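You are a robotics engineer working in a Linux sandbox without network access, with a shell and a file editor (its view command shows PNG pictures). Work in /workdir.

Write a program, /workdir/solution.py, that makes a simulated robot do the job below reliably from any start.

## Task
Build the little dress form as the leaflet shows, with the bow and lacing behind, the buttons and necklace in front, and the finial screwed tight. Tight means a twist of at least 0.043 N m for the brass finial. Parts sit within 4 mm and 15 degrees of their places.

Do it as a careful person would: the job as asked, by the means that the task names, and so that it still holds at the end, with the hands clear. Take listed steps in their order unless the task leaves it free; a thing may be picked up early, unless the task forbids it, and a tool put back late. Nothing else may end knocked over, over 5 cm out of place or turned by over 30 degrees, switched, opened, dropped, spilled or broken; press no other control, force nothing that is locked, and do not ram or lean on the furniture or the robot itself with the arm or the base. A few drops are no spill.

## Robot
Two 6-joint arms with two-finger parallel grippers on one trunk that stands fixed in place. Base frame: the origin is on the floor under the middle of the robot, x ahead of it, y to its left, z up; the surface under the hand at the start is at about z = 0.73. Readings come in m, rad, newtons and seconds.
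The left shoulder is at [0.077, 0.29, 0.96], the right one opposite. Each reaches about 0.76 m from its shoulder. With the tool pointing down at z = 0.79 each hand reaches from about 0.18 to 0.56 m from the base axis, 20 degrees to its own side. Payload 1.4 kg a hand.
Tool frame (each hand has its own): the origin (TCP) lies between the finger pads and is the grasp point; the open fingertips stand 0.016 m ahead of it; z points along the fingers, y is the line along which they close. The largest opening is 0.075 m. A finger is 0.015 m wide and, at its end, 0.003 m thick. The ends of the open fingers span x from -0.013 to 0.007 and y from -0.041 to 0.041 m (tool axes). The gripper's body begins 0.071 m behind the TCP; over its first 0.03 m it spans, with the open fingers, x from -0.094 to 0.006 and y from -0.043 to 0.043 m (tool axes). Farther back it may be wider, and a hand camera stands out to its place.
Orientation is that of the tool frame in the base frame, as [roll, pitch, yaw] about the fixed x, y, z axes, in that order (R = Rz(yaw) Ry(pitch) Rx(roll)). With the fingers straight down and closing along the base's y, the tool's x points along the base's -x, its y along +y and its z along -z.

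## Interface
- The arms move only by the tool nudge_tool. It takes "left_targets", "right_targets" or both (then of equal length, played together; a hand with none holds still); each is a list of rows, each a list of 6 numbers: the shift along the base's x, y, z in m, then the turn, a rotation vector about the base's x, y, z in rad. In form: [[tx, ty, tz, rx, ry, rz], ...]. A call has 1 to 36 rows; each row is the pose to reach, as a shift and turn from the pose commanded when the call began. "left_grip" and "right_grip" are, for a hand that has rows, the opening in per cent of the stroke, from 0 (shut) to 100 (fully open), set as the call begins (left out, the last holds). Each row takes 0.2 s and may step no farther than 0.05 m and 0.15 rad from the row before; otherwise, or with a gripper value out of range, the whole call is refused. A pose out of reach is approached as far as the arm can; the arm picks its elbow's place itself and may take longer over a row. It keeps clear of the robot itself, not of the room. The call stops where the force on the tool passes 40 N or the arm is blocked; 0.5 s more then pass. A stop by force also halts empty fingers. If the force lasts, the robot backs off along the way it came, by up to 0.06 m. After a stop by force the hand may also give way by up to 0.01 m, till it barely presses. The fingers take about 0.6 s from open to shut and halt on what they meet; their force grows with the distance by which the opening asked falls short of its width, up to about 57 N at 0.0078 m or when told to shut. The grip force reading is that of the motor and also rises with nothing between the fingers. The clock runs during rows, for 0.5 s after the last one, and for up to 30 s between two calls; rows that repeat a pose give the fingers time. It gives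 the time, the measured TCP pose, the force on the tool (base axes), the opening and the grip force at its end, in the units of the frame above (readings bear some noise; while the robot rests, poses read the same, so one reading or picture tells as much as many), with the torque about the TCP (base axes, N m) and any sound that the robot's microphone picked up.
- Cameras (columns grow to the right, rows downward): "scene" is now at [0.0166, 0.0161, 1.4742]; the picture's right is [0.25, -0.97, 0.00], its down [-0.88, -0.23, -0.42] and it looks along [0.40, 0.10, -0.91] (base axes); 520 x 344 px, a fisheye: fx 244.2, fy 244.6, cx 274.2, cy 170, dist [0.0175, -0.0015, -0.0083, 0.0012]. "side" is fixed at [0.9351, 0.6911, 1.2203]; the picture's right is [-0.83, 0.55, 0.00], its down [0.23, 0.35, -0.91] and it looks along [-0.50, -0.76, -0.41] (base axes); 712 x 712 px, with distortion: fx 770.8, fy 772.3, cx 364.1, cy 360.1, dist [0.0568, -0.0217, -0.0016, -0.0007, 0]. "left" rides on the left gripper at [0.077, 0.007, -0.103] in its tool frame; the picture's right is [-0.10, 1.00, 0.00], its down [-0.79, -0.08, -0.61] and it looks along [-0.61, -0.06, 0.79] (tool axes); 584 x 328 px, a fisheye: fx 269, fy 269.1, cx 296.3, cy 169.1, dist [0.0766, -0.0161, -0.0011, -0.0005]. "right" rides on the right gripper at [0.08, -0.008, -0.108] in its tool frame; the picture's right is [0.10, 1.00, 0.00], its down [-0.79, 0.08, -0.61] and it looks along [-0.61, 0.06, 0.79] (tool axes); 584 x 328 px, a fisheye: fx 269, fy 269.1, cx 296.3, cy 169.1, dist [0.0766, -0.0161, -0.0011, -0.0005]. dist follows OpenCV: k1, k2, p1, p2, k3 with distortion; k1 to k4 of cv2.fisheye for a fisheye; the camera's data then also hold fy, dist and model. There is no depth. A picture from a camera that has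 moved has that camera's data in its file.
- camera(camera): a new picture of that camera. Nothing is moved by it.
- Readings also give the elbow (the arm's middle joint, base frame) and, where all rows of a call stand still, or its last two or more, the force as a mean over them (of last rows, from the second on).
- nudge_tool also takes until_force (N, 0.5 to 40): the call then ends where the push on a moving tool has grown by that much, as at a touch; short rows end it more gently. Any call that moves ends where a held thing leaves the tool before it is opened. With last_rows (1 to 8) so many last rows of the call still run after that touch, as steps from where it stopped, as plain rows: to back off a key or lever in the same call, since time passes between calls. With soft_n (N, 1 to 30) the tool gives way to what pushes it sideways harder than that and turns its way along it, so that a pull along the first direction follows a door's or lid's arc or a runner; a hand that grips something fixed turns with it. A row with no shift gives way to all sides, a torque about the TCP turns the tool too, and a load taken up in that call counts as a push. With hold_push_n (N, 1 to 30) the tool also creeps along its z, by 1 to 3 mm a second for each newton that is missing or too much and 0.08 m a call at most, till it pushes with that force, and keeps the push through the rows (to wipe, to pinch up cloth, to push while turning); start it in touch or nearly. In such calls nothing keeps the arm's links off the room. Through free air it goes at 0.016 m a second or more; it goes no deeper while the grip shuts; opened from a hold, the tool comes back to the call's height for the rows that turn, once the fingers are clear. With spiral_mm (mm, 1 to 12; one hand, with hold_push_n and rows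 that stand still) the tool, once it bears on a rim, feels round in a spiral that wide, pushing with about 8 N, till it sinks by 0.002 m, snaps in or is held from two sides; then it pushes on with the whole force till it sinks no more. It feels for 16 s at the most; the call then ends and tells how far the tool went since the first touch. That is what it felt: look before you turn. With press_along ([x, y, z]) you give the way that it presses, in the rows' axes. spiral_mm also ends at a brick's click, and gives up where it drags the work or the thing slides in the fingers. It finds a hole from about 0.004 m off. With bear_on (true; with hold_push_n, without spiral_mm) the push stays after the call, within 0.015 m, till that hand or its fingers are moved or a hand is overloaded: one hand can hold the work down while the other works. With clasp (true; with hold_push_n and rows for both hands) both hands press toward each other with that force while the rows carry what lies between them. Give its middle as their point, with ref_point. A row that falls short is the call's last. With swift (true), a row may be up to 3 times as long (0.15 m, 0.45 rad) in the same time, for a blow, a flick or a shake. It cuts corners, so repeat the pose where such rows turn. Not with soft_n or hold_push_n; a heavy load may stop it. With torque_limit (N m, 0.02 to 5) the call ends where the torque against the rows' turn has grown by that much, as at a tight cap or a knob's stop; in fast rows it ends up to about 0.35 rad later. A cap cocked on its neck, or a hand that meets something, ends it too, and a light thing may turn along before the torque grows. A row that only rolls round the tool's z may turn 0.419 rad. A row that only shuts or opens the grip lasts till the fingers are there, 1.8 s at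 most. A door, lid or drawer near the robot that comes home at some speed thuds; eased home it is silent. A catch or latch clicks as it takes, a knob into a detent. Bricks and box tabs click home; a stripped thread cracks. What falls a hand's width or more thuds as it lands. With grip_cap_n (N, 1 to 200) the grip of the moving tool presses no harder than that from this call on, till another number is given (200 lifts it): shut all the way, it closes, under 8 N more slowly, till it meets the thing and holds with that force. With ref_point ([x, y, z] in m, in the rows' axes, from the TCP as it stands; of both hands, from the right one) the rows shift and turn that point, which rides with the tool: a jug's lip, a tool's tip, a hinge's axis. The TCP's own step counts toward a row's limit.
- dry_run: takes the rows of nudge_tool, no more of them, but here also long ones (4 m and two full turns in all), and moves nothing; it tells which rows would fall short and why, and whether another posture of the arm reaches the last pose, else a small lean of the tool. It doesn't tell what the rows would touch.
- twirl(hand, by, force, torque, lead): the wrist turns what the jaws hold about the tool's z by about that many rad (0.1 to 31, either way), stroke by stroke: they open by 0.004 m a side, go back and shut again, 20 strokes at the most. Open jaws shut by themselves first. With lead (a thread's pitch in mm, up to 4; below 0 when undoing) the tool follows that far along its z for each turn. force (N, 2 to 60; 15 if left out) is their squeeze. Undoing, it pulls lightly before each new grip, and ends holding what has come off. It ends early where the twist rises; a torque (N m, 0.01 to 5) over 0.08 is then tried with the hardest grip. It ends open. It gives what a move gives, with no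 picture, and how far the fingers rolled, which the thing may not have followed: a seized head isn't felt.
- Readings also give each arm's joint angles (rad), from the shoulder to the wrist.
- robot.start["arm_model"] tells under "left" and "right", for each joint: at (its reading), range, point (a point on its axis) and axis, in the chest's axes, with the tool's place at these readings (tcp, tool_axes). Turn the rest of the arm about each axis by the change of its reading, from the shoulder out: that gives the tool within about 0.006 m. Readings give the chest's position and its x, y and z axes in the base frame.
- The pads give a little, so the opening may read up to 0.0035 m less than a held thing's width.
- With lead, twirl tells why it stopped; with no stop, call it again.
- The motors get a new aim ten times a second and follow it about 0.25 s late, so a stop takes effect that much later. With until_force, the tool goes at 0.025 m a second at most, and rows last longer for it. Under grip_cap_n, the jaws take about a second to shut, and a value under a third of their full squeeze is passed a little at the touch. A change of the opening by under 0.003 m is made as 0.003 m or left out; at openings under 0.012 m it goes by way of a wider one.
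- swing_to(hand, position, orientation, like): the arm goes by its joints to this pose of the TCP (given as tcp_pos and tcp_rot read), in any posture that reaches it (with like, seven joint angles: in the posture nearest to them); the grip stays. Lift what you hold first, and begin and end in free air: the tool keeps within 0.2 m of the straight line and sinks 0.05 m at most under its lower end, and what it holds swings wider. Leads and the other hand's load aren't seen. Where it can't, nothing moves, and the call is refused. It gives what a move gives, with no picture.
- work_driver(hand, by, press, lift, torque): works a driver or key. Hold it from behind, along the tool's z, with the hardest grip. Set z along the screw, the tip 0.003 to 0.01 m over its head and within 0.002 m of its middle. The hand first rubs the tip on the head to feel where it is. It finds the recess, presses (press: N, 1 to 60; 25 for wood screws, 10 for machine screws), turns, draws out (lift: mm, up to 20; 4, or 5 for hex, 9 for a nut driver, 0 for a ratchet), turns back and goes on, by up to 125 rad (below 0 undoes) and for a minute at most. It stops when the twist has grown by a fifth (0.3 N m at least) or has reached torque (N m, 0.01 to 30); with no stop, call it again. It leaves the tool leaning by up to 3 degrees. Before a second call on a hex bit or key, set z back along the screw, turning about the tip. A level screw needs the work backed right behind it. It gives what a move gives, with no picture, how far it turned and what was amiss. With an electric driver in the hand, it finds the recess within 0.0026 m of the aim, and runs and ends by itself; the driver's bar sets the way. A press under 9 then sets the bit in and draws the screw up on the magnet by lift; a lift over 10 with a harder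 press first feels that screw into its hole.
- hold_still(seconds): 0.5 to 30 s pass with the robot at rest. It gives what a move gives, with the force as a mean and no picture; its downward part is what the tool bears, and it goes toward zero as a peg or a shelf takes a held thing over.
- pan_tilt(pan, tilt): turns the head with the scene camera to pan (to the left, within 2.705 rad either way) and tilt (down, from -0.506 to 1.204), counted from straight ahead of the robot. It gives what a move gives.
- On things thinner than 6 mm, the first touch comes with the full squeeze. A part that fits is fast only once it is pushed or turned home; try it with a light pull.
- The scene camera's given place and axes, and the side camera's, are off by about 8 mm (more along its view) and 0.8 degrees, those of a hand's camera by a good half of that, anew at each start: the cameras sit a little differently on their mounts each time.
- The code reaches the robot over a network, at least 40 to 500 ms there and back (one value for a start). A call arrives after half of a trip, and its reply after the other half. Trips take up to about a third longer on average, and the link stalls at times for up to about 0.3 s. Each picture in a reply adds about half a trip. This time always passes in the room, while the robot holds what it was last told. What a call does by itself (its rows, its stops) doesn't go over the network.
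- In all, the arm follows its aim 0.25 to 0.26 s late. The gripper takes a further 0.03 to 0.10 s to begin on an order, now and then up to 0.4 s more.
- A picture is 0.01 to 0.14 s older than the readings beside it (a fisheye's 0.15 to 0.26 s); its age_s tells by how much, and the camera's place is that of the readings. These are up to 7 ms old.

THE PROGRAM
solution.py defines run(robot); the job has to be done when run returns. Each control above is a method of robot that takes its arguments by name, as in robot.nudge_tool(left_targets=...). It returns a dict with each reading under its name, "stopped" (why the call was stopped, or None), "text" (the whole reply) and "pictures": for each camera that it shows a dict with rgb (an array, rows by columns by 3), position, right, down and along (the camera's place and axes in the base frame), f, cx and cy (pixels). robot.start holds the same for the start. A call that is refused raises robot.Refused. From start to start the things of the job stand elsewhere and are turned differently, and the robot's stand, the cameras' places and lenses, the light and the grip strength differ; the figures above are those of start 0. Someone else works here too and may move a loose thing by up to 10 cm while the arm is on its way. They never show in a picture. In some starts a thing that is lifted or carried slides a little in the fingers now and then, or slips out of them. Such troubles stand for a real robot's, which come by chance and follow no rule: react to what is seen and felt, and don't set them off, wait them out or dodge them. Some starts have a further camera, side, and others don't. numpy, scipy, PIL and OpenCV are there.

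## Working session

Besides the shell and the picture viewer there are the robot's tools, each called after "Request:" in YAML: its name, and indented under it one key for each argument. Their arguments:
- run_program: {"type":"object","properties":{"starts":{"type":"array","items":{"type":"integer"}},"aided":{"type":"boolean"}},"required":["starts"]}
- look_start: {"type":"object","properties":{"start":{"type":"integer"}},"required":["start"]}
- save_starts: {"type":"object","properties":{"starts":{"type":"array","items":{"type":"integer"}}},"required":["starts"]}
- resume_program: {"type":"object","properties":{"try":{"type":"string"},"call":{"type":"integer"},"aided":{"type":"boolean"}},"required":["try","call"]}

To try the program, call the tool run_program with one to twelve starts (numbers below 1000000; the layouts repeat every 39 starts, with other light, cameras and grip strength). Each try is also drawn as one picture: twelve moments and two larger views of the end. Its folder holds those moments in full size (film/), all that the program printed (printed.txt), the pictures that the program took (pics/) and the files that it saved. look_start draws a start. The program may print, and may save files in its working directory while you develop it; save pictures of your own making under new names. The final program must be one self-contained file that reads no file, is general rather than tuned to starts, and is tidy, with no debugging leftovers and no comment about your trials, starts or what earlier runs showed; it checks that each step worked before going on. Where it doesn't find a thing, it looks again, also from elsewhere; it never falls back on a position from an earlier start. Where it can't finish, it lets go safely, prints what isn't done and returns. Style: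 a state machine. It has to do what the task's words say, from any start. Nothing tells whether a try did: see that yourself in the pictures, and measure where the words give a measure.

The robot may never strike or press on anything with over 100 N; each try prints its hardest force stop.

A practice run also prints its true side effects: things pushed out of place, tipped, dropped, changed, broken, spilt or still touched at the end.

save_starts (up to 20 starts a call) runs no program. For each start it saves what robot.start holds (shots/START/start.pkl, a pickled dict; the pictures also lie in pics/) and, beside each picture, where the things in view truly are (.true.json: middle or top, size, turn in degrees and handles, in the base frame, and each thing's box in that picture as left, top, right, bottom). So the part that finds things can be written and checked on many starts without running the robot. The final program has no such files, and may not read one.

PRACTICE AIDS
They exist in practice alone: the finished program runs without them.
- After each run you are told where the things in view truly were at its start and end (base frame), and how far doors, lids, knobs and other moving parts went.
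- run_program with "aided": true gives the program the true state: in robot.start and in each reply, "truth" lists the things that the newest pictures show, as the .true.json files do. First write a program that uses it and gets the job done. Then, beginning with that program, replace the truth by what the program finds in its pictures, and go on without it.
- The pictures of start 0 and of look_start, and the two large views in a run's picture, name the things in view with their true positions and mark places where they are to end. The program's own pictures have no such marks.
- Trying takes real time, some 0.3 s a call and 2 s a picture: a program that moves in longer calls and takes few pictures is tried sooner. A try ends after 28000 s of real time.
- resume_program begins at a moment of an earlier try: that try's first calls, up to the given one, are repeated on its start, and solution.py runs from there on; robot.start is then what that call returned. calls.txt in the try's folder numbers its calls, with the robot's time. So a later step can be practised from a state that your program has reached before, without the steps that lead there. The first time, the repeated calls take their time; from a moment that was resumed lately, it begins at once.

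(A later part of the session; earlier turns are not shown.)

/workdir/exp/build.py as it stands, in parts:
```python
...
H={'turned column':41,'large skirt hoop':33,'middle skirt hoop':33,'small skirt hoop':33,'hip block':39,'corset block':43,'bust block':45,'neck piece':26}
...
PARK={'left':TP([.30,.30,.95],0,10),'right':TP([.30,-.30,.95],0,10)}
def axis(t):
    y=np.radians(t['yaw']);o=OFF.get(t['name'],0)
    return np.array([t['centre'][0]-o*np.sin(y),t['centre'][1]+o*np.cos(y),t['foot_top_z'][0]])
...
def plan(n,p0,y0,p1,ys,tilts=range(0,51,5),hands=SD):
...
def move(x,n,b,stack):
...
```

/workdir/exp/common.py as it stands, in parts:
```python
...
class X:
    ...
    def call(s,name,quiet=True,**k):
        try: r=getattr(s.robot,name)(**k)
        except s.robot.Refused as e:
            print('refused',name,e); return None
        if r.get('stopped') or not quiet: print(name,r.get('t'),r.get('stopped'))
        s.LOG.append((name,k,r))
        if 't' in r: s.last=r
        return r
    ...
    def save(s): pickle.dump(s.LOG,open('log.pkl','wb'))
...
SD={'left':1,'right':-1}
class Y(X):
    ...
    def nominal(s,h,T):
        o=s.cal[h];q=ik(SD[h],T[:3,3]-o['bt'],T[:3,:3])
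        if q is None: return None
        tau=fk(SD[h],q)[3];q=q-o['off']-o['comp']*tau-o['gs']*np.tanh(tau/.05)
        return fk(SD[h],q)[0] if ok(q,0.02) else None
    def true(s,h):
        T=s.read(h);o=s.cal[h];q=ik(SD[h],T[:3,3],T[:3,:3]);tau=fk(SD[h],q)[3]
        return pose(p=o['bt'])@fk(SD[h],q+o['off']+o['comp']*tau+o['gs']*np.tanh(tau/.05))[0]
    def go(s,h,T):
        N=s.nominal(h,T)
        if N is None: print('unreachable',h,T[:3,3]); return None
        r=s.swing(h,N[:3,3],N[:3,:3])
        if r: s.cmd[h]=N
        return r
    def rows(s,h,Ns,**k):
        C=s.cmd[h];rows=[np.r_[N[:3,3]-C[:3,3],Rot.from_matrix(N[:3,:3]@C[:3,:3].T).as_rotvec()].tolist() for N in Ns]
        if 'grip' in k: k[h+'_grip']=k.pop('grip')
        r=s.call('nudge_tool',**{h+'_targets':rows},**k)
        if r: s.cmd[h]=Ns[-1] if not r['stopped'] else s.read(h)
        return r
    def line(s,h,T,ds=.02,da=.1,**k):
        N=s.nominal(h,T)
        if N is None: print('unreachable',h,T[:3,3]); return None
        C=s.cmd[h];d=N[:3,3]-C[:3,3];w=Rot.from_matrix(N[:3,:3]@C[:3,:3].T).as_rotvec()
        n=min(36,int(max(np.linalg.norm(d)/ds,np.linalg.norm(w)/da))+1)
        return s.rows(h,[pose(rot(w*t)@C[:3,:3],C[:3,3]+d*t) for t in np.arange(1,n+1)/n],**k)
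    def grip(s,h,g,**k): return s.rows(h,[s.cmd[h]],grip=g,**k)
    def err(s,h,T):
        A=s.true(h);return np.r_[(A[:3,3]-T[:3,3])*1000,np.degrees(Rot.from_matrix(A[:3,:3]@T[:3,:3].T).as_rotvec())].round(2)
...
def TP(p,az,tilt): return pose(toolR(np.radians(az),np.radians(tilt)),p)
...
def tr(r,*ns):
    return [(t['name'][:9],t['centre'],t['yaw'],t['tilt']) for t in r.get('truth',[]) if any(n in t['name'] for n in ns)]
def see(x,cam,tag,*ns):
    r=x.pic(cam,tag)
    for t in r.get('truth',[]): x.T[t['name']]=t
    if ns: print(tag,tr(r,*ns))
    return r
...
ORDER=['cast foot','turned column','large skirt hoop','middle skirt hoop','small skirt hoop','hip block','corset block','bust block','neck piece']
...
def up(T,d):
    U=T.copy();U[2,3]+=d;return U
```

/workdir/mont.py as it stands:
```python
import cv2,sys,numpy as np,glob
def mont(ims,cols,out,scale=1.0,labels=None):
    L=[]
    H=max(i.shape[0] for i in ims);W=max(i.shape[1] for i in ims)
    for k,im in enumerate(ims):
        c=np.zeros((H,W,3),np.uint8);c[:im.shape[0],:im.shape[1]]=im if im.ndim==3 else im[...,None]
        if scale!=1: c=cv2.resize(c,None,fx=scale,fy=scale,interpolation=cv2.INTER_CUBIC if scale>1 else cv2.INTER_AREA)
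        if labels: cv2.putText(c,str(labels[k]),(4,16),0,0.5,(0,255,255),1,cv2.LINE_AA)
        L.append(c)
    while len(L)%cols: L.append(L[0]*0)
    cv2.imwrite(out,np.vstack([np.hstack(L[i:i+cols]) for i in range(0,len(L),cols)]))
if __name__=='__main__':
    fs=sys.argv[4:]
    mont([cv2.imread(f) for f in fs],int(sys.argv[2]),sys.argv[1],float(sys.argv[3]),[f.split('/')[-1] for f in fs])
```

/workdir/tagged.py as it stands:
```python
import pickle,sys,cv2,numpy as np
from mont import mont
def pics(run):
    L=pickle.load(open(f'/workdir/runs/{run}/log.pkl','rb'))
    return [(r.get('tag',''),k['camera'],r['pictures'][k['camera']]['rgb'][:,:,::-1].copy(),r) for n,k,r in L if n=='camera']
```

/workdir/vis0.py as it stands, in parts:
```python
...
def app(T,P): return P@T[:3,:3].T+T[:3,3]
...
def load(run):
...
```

View /tmp/a.png

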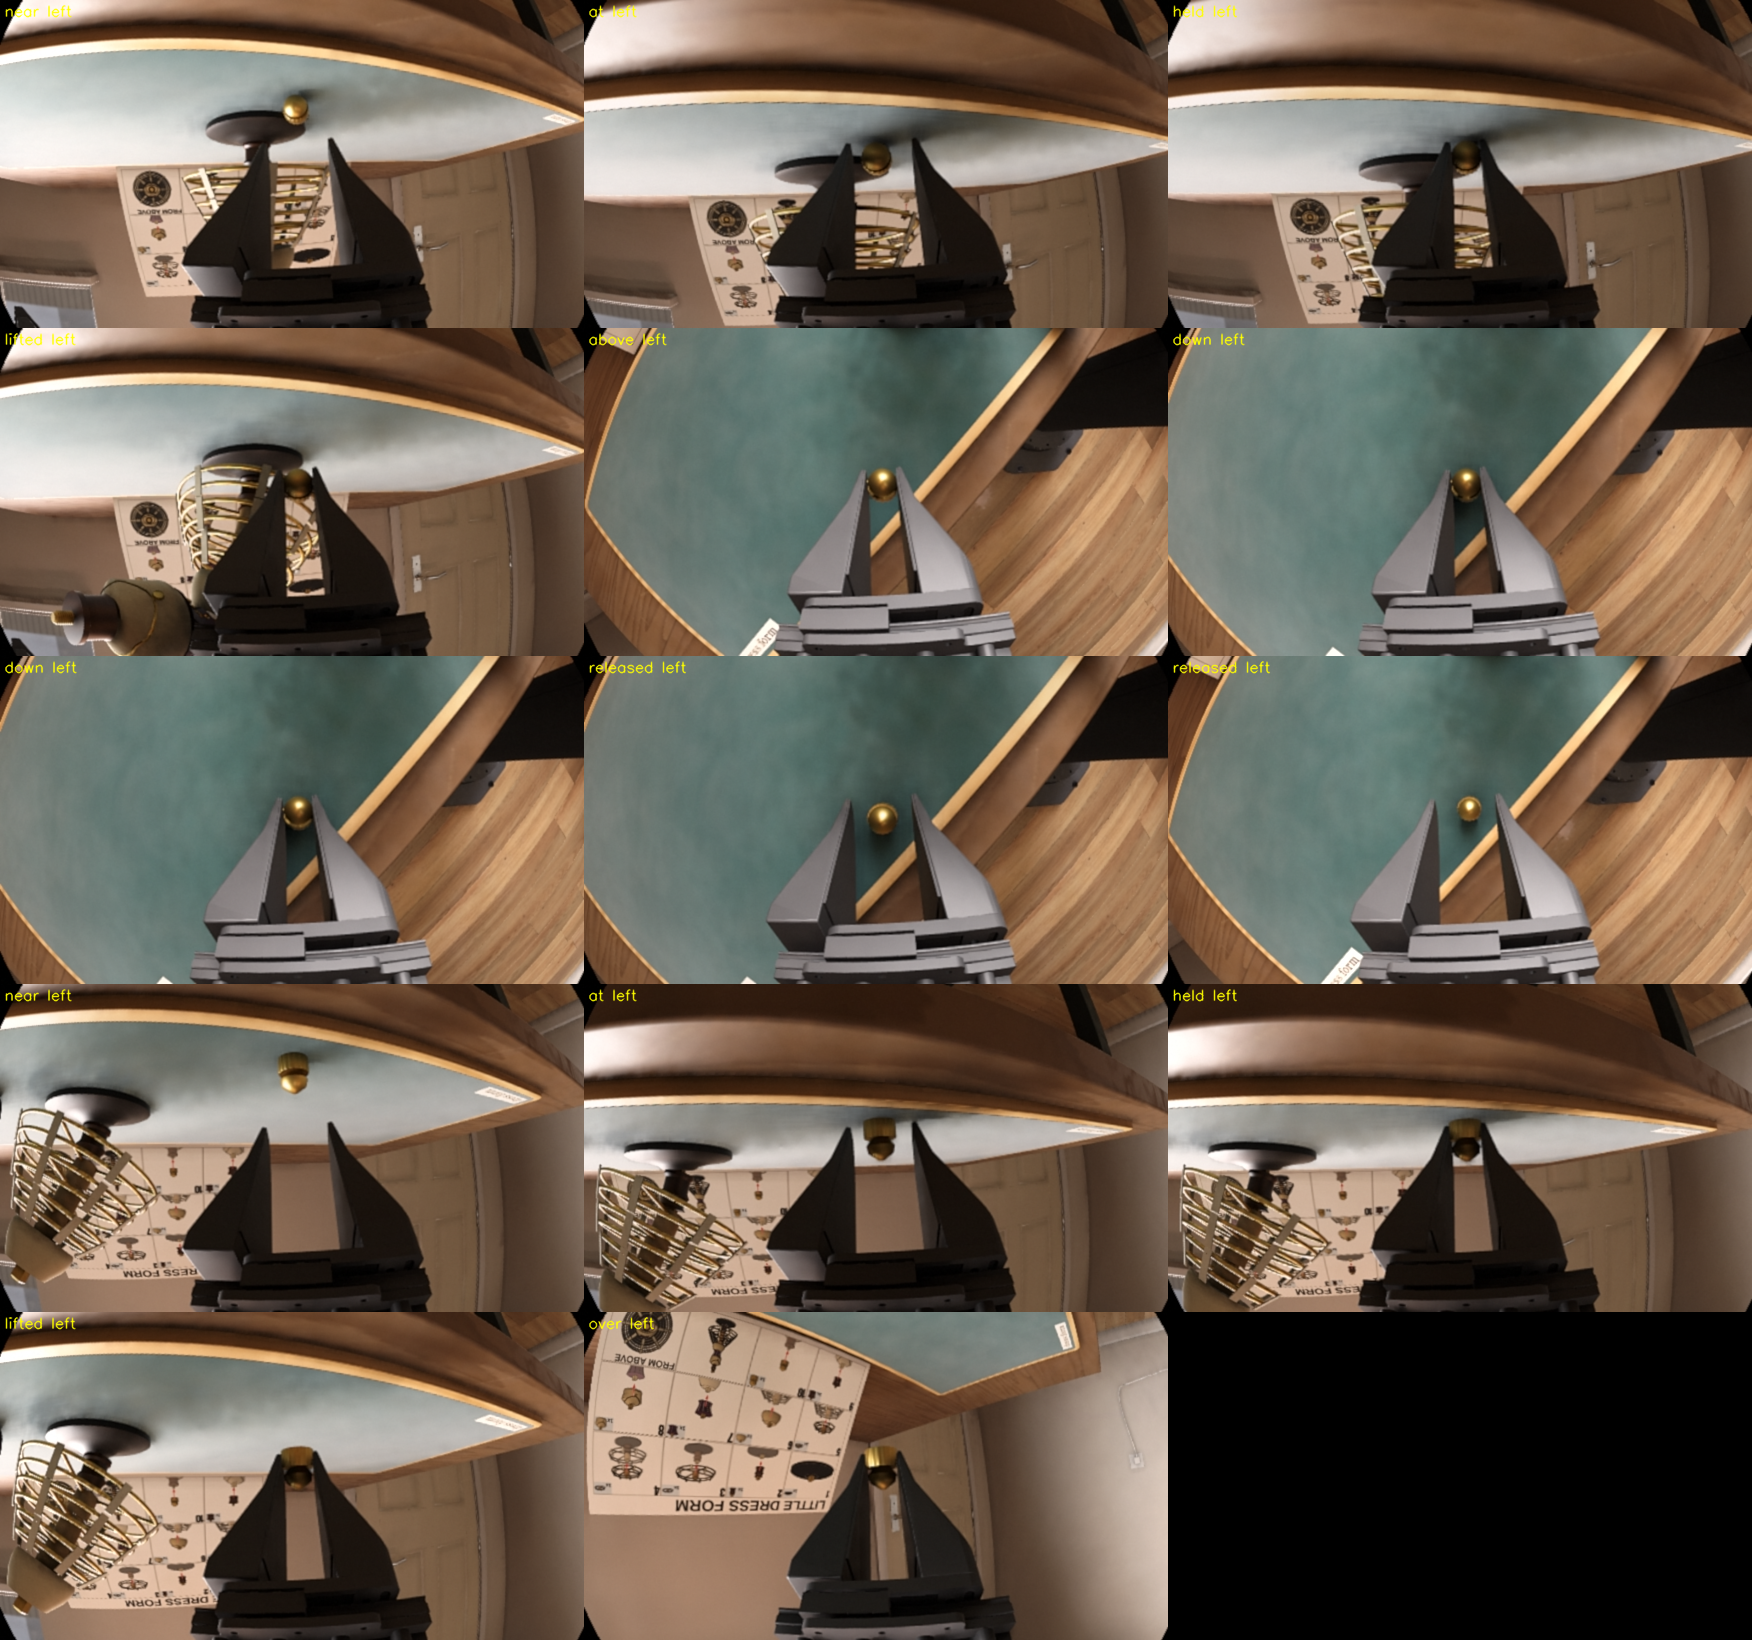

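View /workdir/runs/014_start2/film.png

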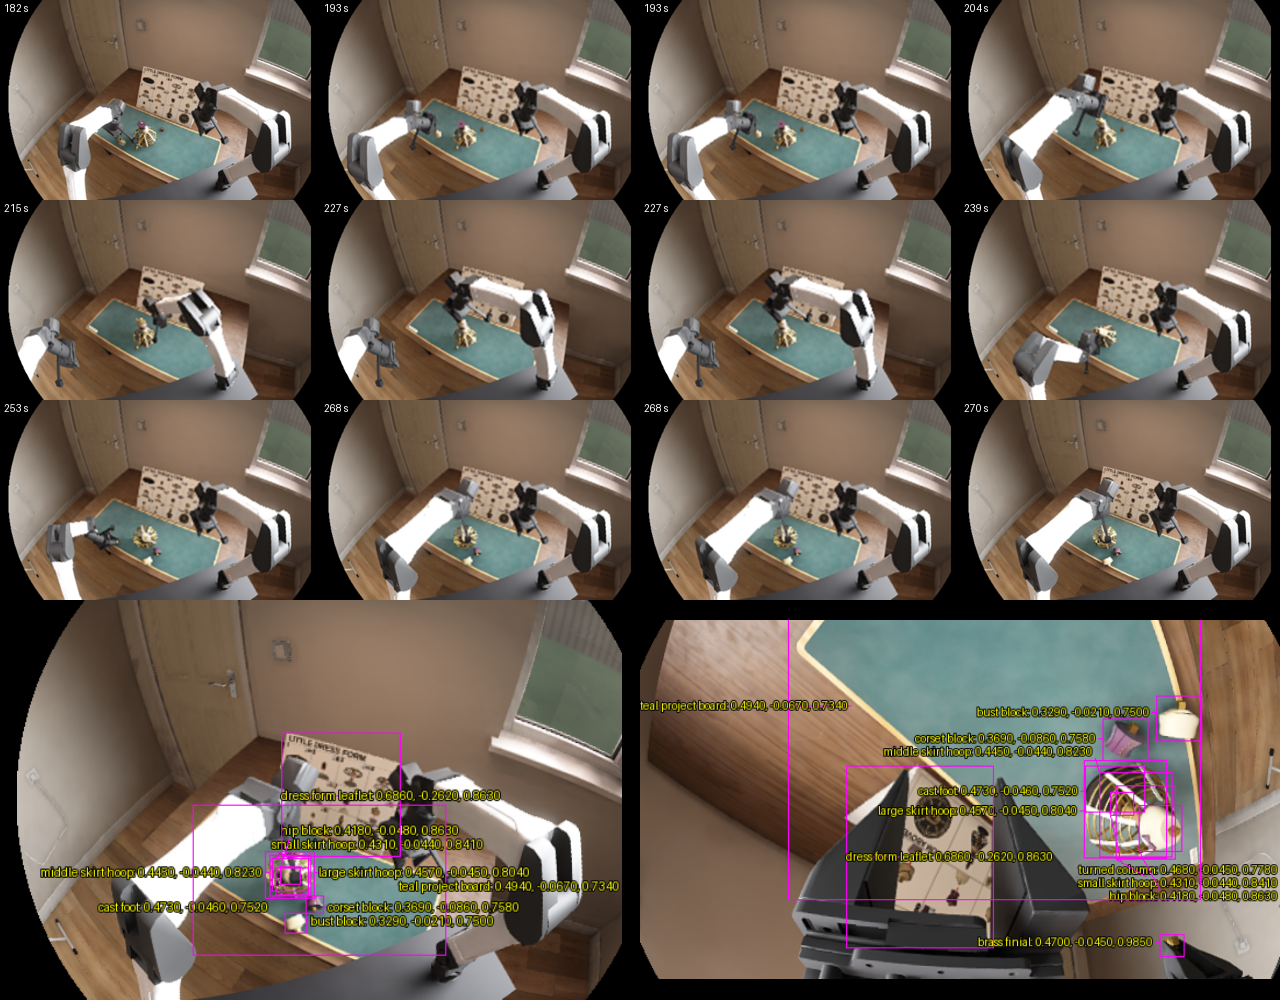

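```bash
cd /workdir
cat > solution.py <<'EOF'
import sys; sys.path.insert(0,'/workdir/exp')
from build import *
def run(robot):
    x=Y(robot,'005_start2')
    try: body(x)
    finally: x.save()
def G(p,az,tilt,b=.011):
    T=TP(p,az,tilt);T[:3,3]-=b*T[:3,2];return T
def body(x):
    x.go('right',PARK['right']);x.line('left',TP([.38,.12,.88],-40,35))
    see(x,'side','s','fin');h='left'
    d=np.array([np.cos(np.radians(156)),np.sin(np.radians(156)),0])
    c=np.array([.433,.02,.7485])-.004*d
    A=G(c+[0,0,.003],-24,40,.013);B=A.copy();B[:3,3]-=.05*A[:3,2]
    x.grip(h,40);x.go(h,up(B,.04));x.line(h,B);see(x,h,'near','fin');x.line(h,A,ds=.01);x.line(h,A);see(x,h,'at','fin');print(x.err(h,A))
    r=x.grip(h,0);print(r[h+'_width']);see(x,h,'held','fin');x.line(h,up(A,.06));see(x,h,'lifted','fin')
    x.line(h,G([.42,.14,.85],-10,20));P=G([.44,-.13,.739+.011],60,-28,.013)
    P=G([.50,.12,.739+.011],90,-28,.013)
    x.line(h,up(P,.05));x.line(h,P,ds=.01);see(x,h,'down','fin')
    x.grip(h,45);x.line(h,up(P,.05));see(x,h,'released','fin')
    c=np.array(x.T['brass finial']['centre']);c[2]=.739+.0095
    A=G(c,-20,40,.013)
    x.go(h,up(A,.04));see(x,h,'near','fin');x.line(h,A,ds=.01);x.line(h,A);see(x,h,'at','fin');print(x.err(h,A))
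    r=x.grip(h,0);print(r[h+'_width']);see(x,h,'held','fin');x.line(h,up(A,.08));see(x,h,'lifted','fin')
    p=np.array([.473,-.045,.773+.0095+.012])
    x.line(h,G(p+[0,0,.03],10,40,.013));x.line(h,G(p,10,40,.013));x.line(h,G(p,10,40,.013));see(x,h,'over','fin','neck')
    x.go('right',TP([.43,-.13,.82],60,40));see(x,'right','over')
    x.call('hold_still',seconds=.5)
EOF
```

```text
(no output)
```

Request:
resume_program:
  try: "009_start2"
  call: 31
  aided: true

```text
start 2: the program ran to its end; ended at 68 s after 37 calls; force stops 0; side effects: df finial is still touched; picture: runs/015_start2/film.png
truly, at the start (base frame, m): cast foot middle [0.473, -0.045, 0.752], turned -135.0 degrees; turned column middle [0.463, 0.066, 0.759], turned -54.0 degrees; large skirt hoop middle [0.661, 0.041, 0.755], turned -120.0 degrees; middle skirt hoop middle [0.419, -0.235, 0.755], turned 97.0 degrees; small skirt hoop middle [0.541, 0.153, 0.755], turned -99.0 degrees; hip block middle [0.301, -0.132, 0.758], turned 25.0 degrees; corset block middle [0.585, -0.093, 0.76], turned -160.0 degrees; bust block middle [0.681, 0.248, 0.761], turned 167.0 degrees; neck piece middle [0.511, -0.162, 0.752], turned -125.0 degrees; brass finial middle [0.433, 0.02, 0.748], turned 156.0 degrees; teal project board middle [0.494, -0.067, 0.734], turned -135.0 degrees; dress form leaflet middle [0.686, -0.262, 0.863], turned -135.0 degrees
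truly, at the end (base frame, m): cast foot middle [0.473, -0.045, 0.752], turned -135.0 degrees; turned column middle [0.463, 0.066, 0.759], turned -54.0 degrees; large skirt hoop middle [0.661, 0.041, 0.755], turned -120.0 degrees; middle skirt hoop middle [0.419, -0.235, 0.755], turned 97.0 degrees; small skirt hoop middle [0.55, 0.154, 0.755], turned -97.0 degrees; hip block middle [0.301, -0.132, 0.758], turned 25.0 degrees; corset block middle [0.585, -0.093, 0.76], turned -160.0 degrees; bust block middle [0.681, 0.248, 0.761], turned 167.0 degrees; neck piece middle [0.473, -0.045, 0.768], turned -136.0 degrees; brass finial middle [0.47, -0.044, 0.794], turned 128.0 degrees; teal project board middle [0.494, -0.067, 0.734], turned -135.0 degrees; dress form leaflet middle [0.686, -0.262, 0.863], turned -135.0 degrees
s [('brass fin', [0.433, 0.02, 0.748], 156.0, 90)]
near [('brass fin', [0.433, 0.02, 0.748], 156.0, 90)]
at [('brass fin', [0.433, 0.02, 0.748], 156.0, 90)]
[-0.66  1.01  0.21  0.29  0.17  0.33]
0.0163
held [('brass fin', [0.435, 0.022, 0.748], 66.0, 90)]
lifted [('brass fin', [0.433, 0.023, 0.804], 63.0, 90)]
down [('brass fin', [0.502, 0.115, 0.762], 97.0, 21)]
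released [('brass fin', [0.502, 0.12, 0.75], 97.0, 0)]
near [('brass fin', [0.502, 0.12, 0.75], 97.0, 0)]
at [('brass fin', [0.502, 0.12, 0.75], 97.0, 0)]
[-0.05 -0.45  0.82 -0.25 -0.05 -0.19]
0.0163
held [('brass fin', [0.502, 0.121, 0.75], 97.0, 0)]
lifted [('brass fin', [0.5, 0.121, 0.827], 98.0, 1)]
over [('neck piec', [0.473, -0.045, 0.768], -136.0, 0), ('brass fin', [0.47, -0.044, 0.794], 128.0, 1)]
refused swing_to it found no way there; nothing moved
```

```bash
cd /workdir; tail -1 runs/015_start2/calls.txt; cat >> exp/build.py <<'EOF'
def G(p,az,tilt,b=.011):
    T=TP(p,az,tilt);T[:3,3]-=b*T[:3,2];return T
EOF
cat > solution.py <<'EOF'
import sys; sys.path.insert(0,'/workdir/exp')
from build import *
def run(robot):
    x=Y(robot,'005_start2')
    try: body(x)
    finally: x.save()
def body(x):
    h='left'
    p=np.array([.473+.003,-.045-.001,.773+.0095])
    def st(tag):
        r=x.last;t=see(x,h,tag);print(tag,x.err(h,x.want)[:3],r[h+'_ft_force'],r[h+'_wrist_torque'],r[h+'_width'],[a[1:] for a in tr(t,'fin','neck')],r['text'].split('sound')[1][:60] if 'sound' in r['text'] else '')
    def to(dz,az):
        x.want=G(p+[0,0,dz],az,40,.013);return x.line(h,x.want,ds=.002)
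    for dz in (.012,.008,.006,.004,.002): to(dz,10);st(f'down {dz}')
    def sweep(dz,a0,a1,**k):
        x.want=G(p+[0,0,dz],a1,40,.013)
        return x.rows(h,[x.nominal(h,G(p+[0,0,dz],a,40,.013)) for a in np.linspace(a0,a1,int(abs(a1-a0)/6)+2)[1:]],**k)
    for a in (10,-20,-50): sweep(.002,a,a-30);st(f'az {a-30}')
    x.grip(h,35);st('open')
    x.call('hold_still',seconds=.5)
EOF
```

```text
67 68.3 s hold_still
```

Request:
resume_program:
  try: "015_start2"
  call: 68
  aided: true

```text
refused: call: 1 to 67 in that try
```

Request:
resume_program:
  try: "015_start2"
  call: 67
  aided: true

```text
start 2: the program ran to its end; ended at 82 s after 19 calls; force stops 0; side effects: none; picture: runs/016_start2/film.png
truly, at the start (base frame, m): cast foot middle [0.473, -0.045, 0.752], turned -135.0 degrees; turned column middle [0.463, 0.066, 0.759], turned -54.0 degrees; large skirt hoop middle [0.661, 0.041, 0.755], turned -120.0 degrees; middle skirt hoop middle [0.419, -0.235, 0.755], turned 97.0 degrees; small skirt hoop middle [0.541, 0.153, 0.755], turned -99.0 degrees; hip block middle [0.301, -0.132, 0.758], turned 25.0 degrees; corset block middle [0.585, -0.093, 0.76], turned -160.0 degrees; bust block middle [0.681, 0.248, 0.761], turned 167.0 degrees; neck piece middle [0.511, -0.162, 0.752], turned -125.0 degrees; brass finial middle [0.433, 0.02, 0.748], turned 156.0 degrees; teal project board middle [0.494, -0.067, 0.734], turned -135.0 degrees; dress form leaflet middle [0.686, -0.262, 0.863], turned -135.0 degrees
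truly, at the end (base frame, m): cast foot middle [0.473, -0.046, 0.752], turned -135.0 degrees; turned column middle [0.463, 0.066, 0.759], turned -54.0 degrees; large skirt hoop middle [0.661, 0.041, 0.755], turned -120.0 degrees; middle skirt hoop middle [0.419, -0.235, 0.755], turned 97.0 degrees; small skirt hoop middle [0.55, 0.154, 0.755], turned -97.0 degrees; hip block middle [0.301, -0.132, 0.758], turned 25.0 degrees; corset block middle [0.585, -0.093, 0.76], turned -160.0 degrees; bust block middle [0.681, 0.248, 0.761], turned 167.0 degrees; neck piece middle [0.474, -0.046, 0.768], turned -136.0 degrees; brass finial middle [0.474, -0.046, 0.789], turned 39.0 degrees; teal project board middle [0.494, -0.067, 0.734], turned -135.0 degrees; dress form leaflet middle [0.686, -0.262, 0.863], turned -135.0 degrees
down 0.012 [-1.06  0.26 -0.69] [-3.5, 3.9, 0.6] [-0.05, 0.0, -0.02] 0.0163 [([0.473, -0.045, 0.768], -136.0, 0), ([0.473, -0.045, 0.793], 128.0, 0)] 
down 0.008 [-0.68  0.37 -0.37] [-3.3, 3.8, -0.1] [0.0, 0.05, -0.03] 0.0163 [([0.473, -0.045, 0.768], -136.0, 0), ([0.473, -0.045, 0.789], 128.0, 0)] 
down 0.006 [-0.77  0.37  1.33] [0.3, 0.1, 3.6] [-0.01, 0.1, -0.01] 0.0163 [([0.473, -0.045, 0.768], -136.0, 0), ([0.473, -0.045, 0.789], 128.0, 0)] 
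down 0.004 [-0.67  0.38  2.64] [-3.6, 3.7, 5.1] [-0.01, 0.14, 0.0] 0.0163 [([0.473, -0.045, 0.768], -136.0, 0), ([0.474, -0.045, 0.789], 128.0, 0)] 
down 0.002 [-0.46  0.38  4.13] [-4.4, 3.3, 7.5] [0.04, 0.21, -0.05] 0.0163 [([0.474, -0.045, 0.768], -136.0, 0), ([0.474, -0.045, 0.789], 128.0, 0)] 
az -20 [ 0.14 -0.64  3.76] [-1.7, -1.7, 9.4] [0.18, 0.25, 0.03] 0.0163 [([0.474, -0.046, 0.768], -136.0, 0), ([0.474, -0.046, 0.789], 98.0, 0)] 
az -50 [-0.58 -1.79  3.89] [-3.8, 2.8, 6.4] [0.09, 0.09, 0.01] 0.0163 [([0.474, -0.046, 0.768], -136.0, 1), ([0.474, -0.045, 0.789], 68.0, 1)] 
az -80 [-1.14 -2.39  2.91] [-8.5, 4.1, 5.6] [0.05, -0.03, 0.09] 0.0163 [([0.474, -0.046, 0.768], -136.0, 1), ([0.474, -0.046, 0.789], 38.0, 1)] 
open [-0.93 -2.4   4.01] [0.8, -0.3, -0.3] [-0.01, 0.01, 0.0] 0.0262 [([0.474, -0.046, 0.768], -136.0, 0), ([0.474, -0.046, 0.789], 39.0, 0)]
```

```bash
cd /workdir; tail -1 runs/016_start2/calls.txt; cat > solution.py <<'EOF'
import sys; sys.path.insert(0,'/workdir/exp')
from build import *
def run(robot):
    x=Y(robot,'005_start2')
    try: body(x)
    finally: x.save()
def body(x):
    h='left'
    p=np.array([.4735+.002,-.0455-.001,.789-.011+.0095])
    def st(tag):
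        r=x.last;t=see(x,h,tag);print(tag,x.err(h,x.want)[:3],r[h+'_ft_force'],r[h+'_wrist_torque'][2],r[h+'_width'],[(a[1][2],a[2],a[3]) for a in tr(t,'fin','neck','foot')],r.get('sound',''))
    def sweep(a0,a1,**k):
        x.want=G(p,a1,40,.013)
        return x.rows(h,[x.nominal(h,G(p,a,40,.013)) for a in np.linspace(a0,a1,int(abs(a1-a0)/6)+2)[1:]],**k)
    x.line(h,G(p,-80,40,.013))
    for k in range(24):
        sweep(-80,10);x.grip(h,0);sweep(10,-80);st(f'{k}')
        if k==0: print(x.last['text'])
        x.grip(h,35)
        p[2]=x.T['brass finial']['centre'][2]-.011+.0095
        if abs(x.T['cast foot']['yaw']+135)>5: break
    x.call('hold_still',seconds=.5)
EOF
```

```text
86 82.4 s hold_still
```

Request:
resume_program:
  try: "016_start2"
  call: 86
  aided: true

```text
start 2: the program ran to its end; ended at 327 s after 122 calls; force stops 0; side effects: none; picture: runs/017_start2/film.png
truly, at the start (base frame, m): cast foot middle [0.473, -0.045, 0.752], turned -135.0 degrees; turned column middle [0.463, 0.066, 0.759], turned -54.0 degrees; large skirt hoop middle [0.661, 0.041, 0.755], turned -120.0 degrees; middle skirt hoop middle [0.419, -0.235, 0.755], turned 97.0 degrees; small skirt hoop middle [0.541, 0.153, 0.755], turned -99.0 degrees; hip block middle [0.301, -0.132, 0.758], turned 25.0 degrees; corset block middle [0.585, -0.093, 0.76], turned -160.0 degrees; bust block middle [0.681, 0.248, 0.761], turned 167.0 degrees; neck piece middle [0.511, -0.162, 0.752], turned -125.0 degrees; brass finial middle [0.433, 0.02, 0.748], turned 156.0 degrees; teal project board middle [0.494, -0.067, 0.734], turned -135.0 degrees; dress form leaflet middle [0.686, -0.262, 0.863], turned -135.0 degrees
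truly, at the end (base frame, m): cast foot middle [0.474, -0.034, 0.752], turned -161.0 degrees; turned column middle [0.463, 0.067, 0.759], turned -54.0 degrees; large skirt hoop middle [0.661, 0.042, 0.755], turned -120.0 degrees; middle skirt hoop middle [0.419, -0.234, 0.755], turned 97.0 degrees; small skirt hoop middle [0.55, 0.154, 0.755], turned -97.0 degrees; hip block middle [0.301, -0.131, 0.758], turned 25.0 degrees; corset block middle [0.585, -0.093, 0.76], turned -160.0 degrees; bust block middle [0.681, 0.248, 0.761], turned 167.0 degrees; neck piece middle [0.474, -0.034, 0.768], turned -160.0 degrees; brass finial middle [0.474, -0.034, 0.783], turned 103.0 degrees; teal project board middle [0.494, -0.067, 0.734], turned -135.0 degrees; dress form leaflet middle [0.686, -0.262, 0.863], turned -135.0 degrees
.792, -139.0, 1)] 
2 [ 0.88 -3.13 -1.87] [-7.7, 1.8, 0.3] 0.04 0.0167 [(0.752, -136.0, 0), (0.773, -136.0, 4), (0.793, 129.0, 4)] 
3 [-0.42 -2.74 -3.05] [-6.1, 1.3, -1.0] 0.05 0.0163 [(0.752, -136.0, 0), (0.773, -140.0, 1), (0.793, 43.0, 1)] 
4 [ 0.39 -3.14 -1.59] [-3.6, -0.6, -2.5] 0.07 0.0167 [(0.752, -136.0, 0), (0.772, -137.0, 4), (0.792, -43.0, 4)] 
5 [ 0.78 -3.22 -2.07] [-5.2, 1.0, 0.2] 0.07 0.0163 [(0.752, -136.0, 0), (0.772, -137.0, 4), (0.791, -130.0, 4)] 
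6 [ 0.17 -2.83 -1.94] [-7.4, 0.8, 0.2] 0.06 0.0167 [(0.752, -136.0, 0), (0.772, -139.0, 3), (0.791, 141.0, 3)] 
7 [ 0.87 -3.11 -2.38] [-5.5, 0.7, 0.6] 0.05 0.0167 [(0.752, -136.0, 0), (0.772, -137.0, 4), (0.791, 53.0, 4)] 
8 [-0.03 -2.83 -2.65] [-5.5, -0.1, 0.8] 0.05 0.0167 [(0.752, -136.0, 0), (0.772, -140.0, 3), (0.79, -34.0, 3)] 
9 [ 0.56 -2.82 -2.35] [-5.0, -0.7, 0.7] 0.06 0.0167 [(0.752, -136.0, 0), (0.772, -137.0, 4), (0.791, -124.0, 4)] 
10 [-0.33 -2.44 -2.05] [-6.1, 1.2, -0.2] 0.09 0.0163 [(0.752, -136.0, 0), (0.772, -136.0, 2), (0.79, 148.0, 2)] 
11 [ 0.76 -2.72 -2.25] [-0.3, -3.5, -0.6] 0.08 0.0167 [(0.752, -136.0, 0), (0.772, -137.0, 4), (0.789, 58.0, 4)] 
12 [ 0.17 -3.22 -2.44] [4.7, -5.5, -0.5] 0.08 0.0163 [(0.752, -136.0, 0), (0.77, -137.0, 2), (0.788, -27.0, 2)] 
13 [ 0.25 -2.03 -2.02] [2.2, -4.5, -0.7] 0.08 0.017 [(0.752, -136.0, 0), (0.772, -138.0, 3), (0.789, -115.0, 3)] 
14 [ 0.35 -2.03 -2.53] [-3.2, 0.5, 0.4] 0.08 0.0163 [(0.752, -136.0, 0), (0.771, -137.0, 3), (0.788, 156.0, 3)] 
15 [-0.25 -2.32 -2.72] [-7.4, 2.5, 0.4] 0.04 0.0167 [(0.752, -136.0, 0), (0.773, -138.0, 2), (0.79, 70.0, 2)] 
16 [ 0.85 -2.52 -2.72] [-7.0, 1.1, 0.2] 0.1 0.0163 [(0.752, -136.0, 0), (0.772, -138.0, 4), (0.789, -19.0, 4)] 
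17 [-0.66 -2.03 -2.99] [-6.3, 1.5, -0.8] 0.04 0.0163 [(0.752, -136.0, 0), (0.771, -139.0, 1), (0.787, -104.0, 1)] 
18 [ 0.95 -2.42 -1.85] [-7.1, 2.4, -0.4] 0.03 0.017 [(0.752, -136.0, 0), (0.773, -137.0, 4), (0.789, 169.0, 4)] 
19 [ 0.05 -2.33 -3.11] [-8.2, 2.0, 0.5] 0.08 0.016 [(0.752, -136.0, 0), (0.771, -138.0, 2), (0.787, 82.0, 2)] 
20 [ 0.24 -2.12 -2.62] [-6.1, 1.1, 0.1] 0.05 0.017 [(0.752, -136.0, 0), (0.772, -137.0, 3), (0.788, -5.0, 3)] 
21 [ 0.64 -2.02 -3.22] [-4.9, 0.8, -0.5] 0.06 0.0163 [(0.752, -136.0, 0), (0.771, -138.0, 4), (0.787, -94.0, 3)] 
22 [ 0.15 -2.33 -2.54] [-2.9, -1.4, 0.0] 0.01 0.0167 [(0.752, -136.0, 0), (0.772, -137.0, 3), (0.787, -180.0, 2)] 
23 [ 0.79  4.38 -5.19] [-6.6, 4.6, 1.3] 0.18 0.0167 [(0.752, -161.0, 0), (0.769, -172.0, 4), (0.784, 91.0, 4)]
```

```bash
cd /workdir; head -30 runs/017_start2/printed.txt | cut -c1-250; python -c "
from tagged import *
P=pics('017_start2');P=[P[i] for i in (0,1,8,16,22,23)];mont([p[2][60:200,200:400] for p in P],3,'/tmp/a.png',3.0,[p[0]+' '+p[1] for p in P])"
```

```text
0 [ 0.08 -3.53 -1.66] [-5.2, 0.6, -0.3] 0.08 0.0167 [(0.752, -136.0, 0), (0.772, -136.0, 2), (0.793, -54.0, 2)] 
t: 91.9
left_tcp_pos: [0.4742, -0.0458, 0.8016]
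left_tcp_rot: [3.087, 0.728, 1.69]
left_ft_force: [-5.2, 0.6, -0.3]
left_wrist_torque: [-0.12, -0.04, 0.08]
left_width: 0.0167
left_finger_force: 55.1
left_joint angles: [0.599, 0.841, 0.0, 1.459, 0.272, 1.087, -0.689]
left_elbow: [0.239, 0.1781, 1.1359]
right_tcp_pos: [0.3004, -0.2967, 0.9523]
right_tcp_rot: [3.124, 0.222, 3.133]
right_ft_force: [-0.7, -0.8, 0.3]
right_wrist_torque: [-0.01, 0.03, 0.02]
right_width: 0.0415
right_finger_force: 0.1
right_joint angles: [0.0, -0.154, 0.0, 2.063, 1.012, 1.555, 0.009]
right_elbow: [0.0399, -0.3, 1.221]
left joints allow a turn about the tool's z of: [1.222, -2.793]
chest position: [0.0001, -0.0001, 0.9599]
chest axes: [[1.0, 0.0, 0.0], [0.0, 1.0, 0.0001], [0.0, -0.0001, 1.0]]
head pan, tilt: [-0.326, 0.78]
1 [-0.42 -2.83 -2.54] [-5.6, 0.8, 0.9] 0.06 0.0163 [(0.752, -136.0, 0), (0.772, -136.0, 1), (0.792, -139.0, 1)] 
2 [ 0.88 -3.13 -1.87] [-7.7, 1.8, 0.3] 0.04 0.0167 [(0.752, -136.0, 0), (0.773, -136.0, 4), (0.793, 129.0, 4)] 
3 [-0.42 -2.74 -3.05] [-6.1, 1.3, -1.0] 0.05 0.0163 [(0.752, -136.0, 0), (0.773, -140.0, 1), (0.793, 43.0, 1)] 
4 [ 0.39 -3.14 -1.59] [-3.6, -0.6, -2.5] 0.07 0.0167 [(0.752, -136.0, 0), (0.772, -137.0, 4), (0.792, -43.0, 4)] 
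5 [ 0.78 -3.22 -2.07] [-5.2, 1.0, 0.2] 0.07 0.0163 [(0.752, -136.0, 0), (0.772, -137.0, 4), (0.791, -130.0, 4)] 
6 [ 0.17 -2.83 -1.94] [-7.4, 0.8, 0.2] 0.06 0.0167 [(0.752, -136.0, 0), (0.772, -139.0, 3), (0.791, 141.0, 3)] 
7 [ 0.87 -3.11 -2.38] [-5.5, 0.7, 0.6] 0.05 0.0167 [(0.752, -136.0, 0), (0.772, -137.0, 4), (0.791, 53.0, 4)] 
8 [-0.03 -2.83 -2.65] [-5.5, -0.1, 0.8] 0.05 0.0167 [(0.752, -136.0, 0), (0.772, -140.0, 3), (0.79, -34.0, 3)] 
```

View /tmp/a.png

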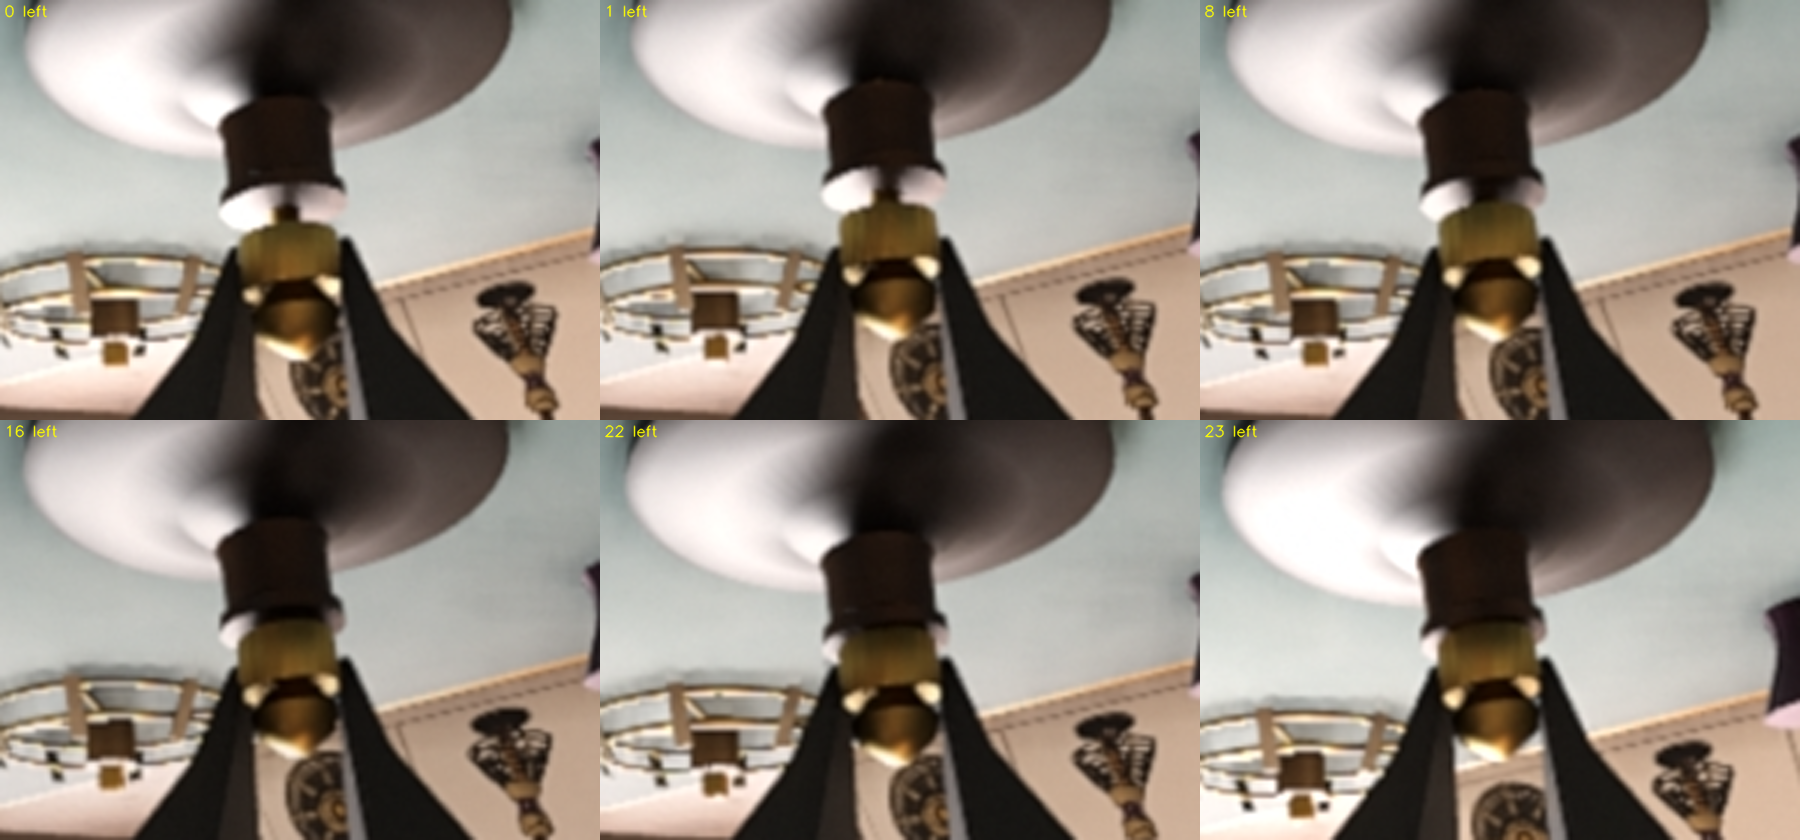

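```bash
cd /workdir
cat > /tmp/q.py <<'EOF'
import sys; sys.path.insert(0,'/workdir/exp')
from common import *
L=pickle.load(open('/workdir/runs/017_start2/log.pkl','rb'))
class R: start=L[0][2]
x=Y(R,'005_start2')
for n,k,r in L[:22]:
    if 't' in r:
        x.last=r;T=x.true('left');print(n,len(k.get('left_targets',[])),k.get('left_grip'),r['t'],app(T,np.array([0,0,.013]))*1000,r['left_width'],r['left_ft_force'],np.degrees(Rot.from_matrix(T[:3,:3]@np.diag([-1,1,-1])).as_euler('xyz')).round(1))
    else: print('   ',tr(r,'fin','neck'))
EOF
python /tmp/q.py
```

```text
start 0 None 82.4 [475.1716 -48.6597 788.8256] 0.0262 [0.9, -0.5, 0.5] [ -1.2 -41.4 -79.2]
nudge_tool 1 None 83.2 [476.09   -44.7721 783.5489] 0.0262 [-7.6, 5.1, 2.0] [  0.9 -39.3 -80.4]
nudge_tool 16 None 87.1 [476.5379 -43.817  782.8743] 0.0262 [-4.7, 5.0, 1.3] [  0.9 -39.    9.3]
nudge_tool 1 0 88.1 [478.1403 -45.7979 783.4675] 0.0167 [-0.2, 1.1, 1.2] [  0.4 -39.4  10.1]
nudge_tool 16 None 91.9 [475.697  -50.1143 785.928 ] 0.0167 [-5.2, 0.6, -0.3] [  1.1 -40.6 -81. ]
    [('neck piec', [0.474, -0.044, 0.772], -136.0, 2), ('brass fin', [0.474, -0.043, 0.793], -54.0, 2)]
nudge_tool 1 35 93.5 [475.3641 -51.1556 786.4526] 0.0265 [-2.0, 0.9, -0.2] [  0.9 -40.8 -81.2]
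nudge_tool 16 None 97.3 [476.8394 -43.1462 786.1006] 0.0265 [-5.0, 7.8, 0.7] [  1.3 -39.1   9.3]
nudge_tool 1 0 98.3 [477.8017 -45.4771 786.9288] 0.0163 [0.5, -1.7, 0.7] [  0.4 -39.1   9.7]
nudge_tool 16 None 102.1 [475.1745 -49.3725 789.0092] 0.0163 [-5.6, 0.8, 0.9] [  0.9 -40.3 -80.7]
    [('neck piec', [0.473, -0.044, 0.772], -136.0, 1), ('brass fin', [0.473, -0.043, 0.792], -139.0, 1)]
nudge_tool 1 35 103.7 [474.4829 -50.4812 789.2112] 0.0262 [-2.3, 2.0, 0.5] [  0.9 -40.4 -80.8]
nudge_tool 16 None 107.5 [476.8319 -43.7064 785.4037] 0.0262 [-5.7, 7.9, 1.0] [  1.4 -39.    9.3]
nudge_tool 1 0 108.5 [477.6857 -44.5544 786.1816] 0.0167 [-0.6, 0.1, -0.1] [  0.9 -39.2   9.7]
nudge_tool 16 None 112.4 [476.4997 -49.719  788.718 ] 0.0167 [-7.7, 1.8, 0.3] [  1.1 -40.6 -81. ]
    [('neck piec', [0.474, -0.044, 0.773], -136.0, 4), ('brass fin', [0.475, -0.043, 0.793], 129.0, 4)]
nudge_tool 1 35 113.9 [475.9948 -50.7179 789.1158] 0.0269 [-3.6, 1.3, 1.0] [  1.1 -40.6 -81.2]
nudge_tool 16 None 117.8 [477.08   -43.4167 786.7187] 0.0269 [-5.9, 7.7, 1.6] [  1.3 -39.3   9.4]
nudge_tool 1 0 118.8 [477.0888 -44.906  786.3658] 0.0163 [-2.8, 3.1, -1.1] [  0.6 -39.1   9.8]
nudge_tool 16 None 122.6 [475.2017 -49.3043 788.5211] 0.0163 [-6.1, 1.3, -1.0] [  1.  -40.5 -80.8]
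    [('neck piec', [0.473, -0.044, 0.773], -140.0, 1), ('brass fin', [0.474, -0.044, 0.793], 43.0, 1)]
nudge_tool 1 35 124.2 [474.6891 -50.0086 789.523 ] 0.0262 [-3.2, 1.4, 0.7] [  1.  -40.5 -80.9]
```

```bash
cd /workdir; python - <<'EOF'
import pickle
L=pickle.load(open('/workdir/runs/017_start2/log.pkl','rb'))
print({k for n,kk,r in L for k in r})
for n,k,r in L:
    t=[l for l in r.get('text','').split('\n') if not any(l.startswith(a) for a in ('t:','left','right','chest','head'))]
    if t and n!='camera': print(n,r.get('t'),t)
EOF
cat > solution.py <<'EOF'
import sys; sys.path.insert(0,'/workdir/exp')
from build import *
def run(robot):
    x=Y(robot,'005_start2')
    try: body(x)
    finally: x.save()
def body(x):
    for h in SD: x.go(h,PARK[h])
    x.go('left',TP([.40,.10,.97],-90,50));x.grip('left',100)
    for az,t,g in ((0,0,100),(0,0,0),(0,40,40),(90,0,100),(90,0,0),(-80,0,40),(45,20,40),(140,0,40)):
        x.grip('right',g);x.go('right',TP([.36,-.12,.90],az,t));see(x,'left',f'grip {az} {t} {g}');see(x,'side',f'grip {az} {t} {g}')
    x.go('right',PARK['right'])
    h='left'
    d=np.array([np.cos(np.radians(156)),np.sin(np.radians(156)),0])
    c=np.array([.433,.02,.7485])-.004*d
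    A=G(c+[0,0,.003],-24,40,.013);B=A.copy();B[:3,3]-=.05*A[:3,2]
    x.grip(h,40);x.go(h,up(B,.04));x.line(h,B);see(x,h,'near','fin');x.line(h,A,ds=.01);x.line(h,A);see(x,h,'at')
    r=x.grip(h,0);see(x,h,'held');x.line(h,up(A,.06));see(x,h,'lifted','fin')
    x.line(h,G([.38,.0,.84],0,20));P=G([.35,-.06,.739+.011],55,-28,.013)
    x.line(h,up(P,.05));x.line(h,P,ds=.01);see(x,h,'down','fin')
    x.grip(h,45);x.line(h,up(P,.05));see(x,h,'released','fin');x.go(h,PARK[h])
    f=np.array([.4728,-.0452,.755])
    for n in ORDER[1:]:
        see(x,'scene','scene')
        t=x.T[n];ys=[-135] if 'block' in n else [-135+90*k for k in range(4)];hands=['left'] if 'bust' in n else SD
        b=plan(n,axis(t),t['yaw'],f,ys,hands=hands)
        if b is None:
            b=plan(n,axis(t),t['yaw'],np.array([.50,.10,.739]),[-135],range(0,61,5))
            if b is None: print('no plan',n);return
            move(x,n,b,None);t=x.T[n];b=plan(n,axis(t),t['yaw'],f,ys,hands=hands)
        if not move(x,n,b,f):
            t=x.T[n];b=plan(n,axis(t),t['yaw'],f,ys);move(x,n,b,f)
        f[2]+=H[n]/1000-.011
    see(x,'side','s','fin');h='right'
    c=np.array(x.T['brass finial']['centre']);c[2]=.739+.0095
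    A=G(c,70,40,.013)
    x.grip(h,45);x.go(h,up(A,.06));see(x,h,'near','fin');x.line(h,A,ds=.01);x.line(h,A);see(x,h,'at','fin');print(x.err(h,A))
    r=x.grip(h,0);print(r[h+'_width']);see(x,h,'held','fin');x.line(h,up(A,.26));see(x,h,'lifted','fin')
    p=np.array([.473,-.045,.963+.0095+.012])
    x.line(h,G(p+[0,0,.02],90,40,.013));x.line(h,G(p,90,40,.013));x.line(h,G(p,90,40,.013));see(x,h,'over','fin','neck')
    x.call('hold_still',seconds=.5)
EOF
```

```text
{'right_mean force', 'left_tcp_pos', 'left_wrist_torque', 'right_wrist_torque', 'right_finger_force', 'left_ft_force', "left joints allow a turn about the tool's z of", 'chest position', 'tag', 'left_joint angles', 'left_elbow', 't', 'right_width', 'left_mean force', 'right_tcp_pos', 'text', 'stopped', 'right_joint angles', 'right_elbow', 'pictures', 'right_tcp_rot', 'truth', 'left_tcp_rot', 'chest axes', 'right_ft_force', 'head pan, tilt', 'taken', 'arm_model', 'left_width', 'left_finger_force'}
```

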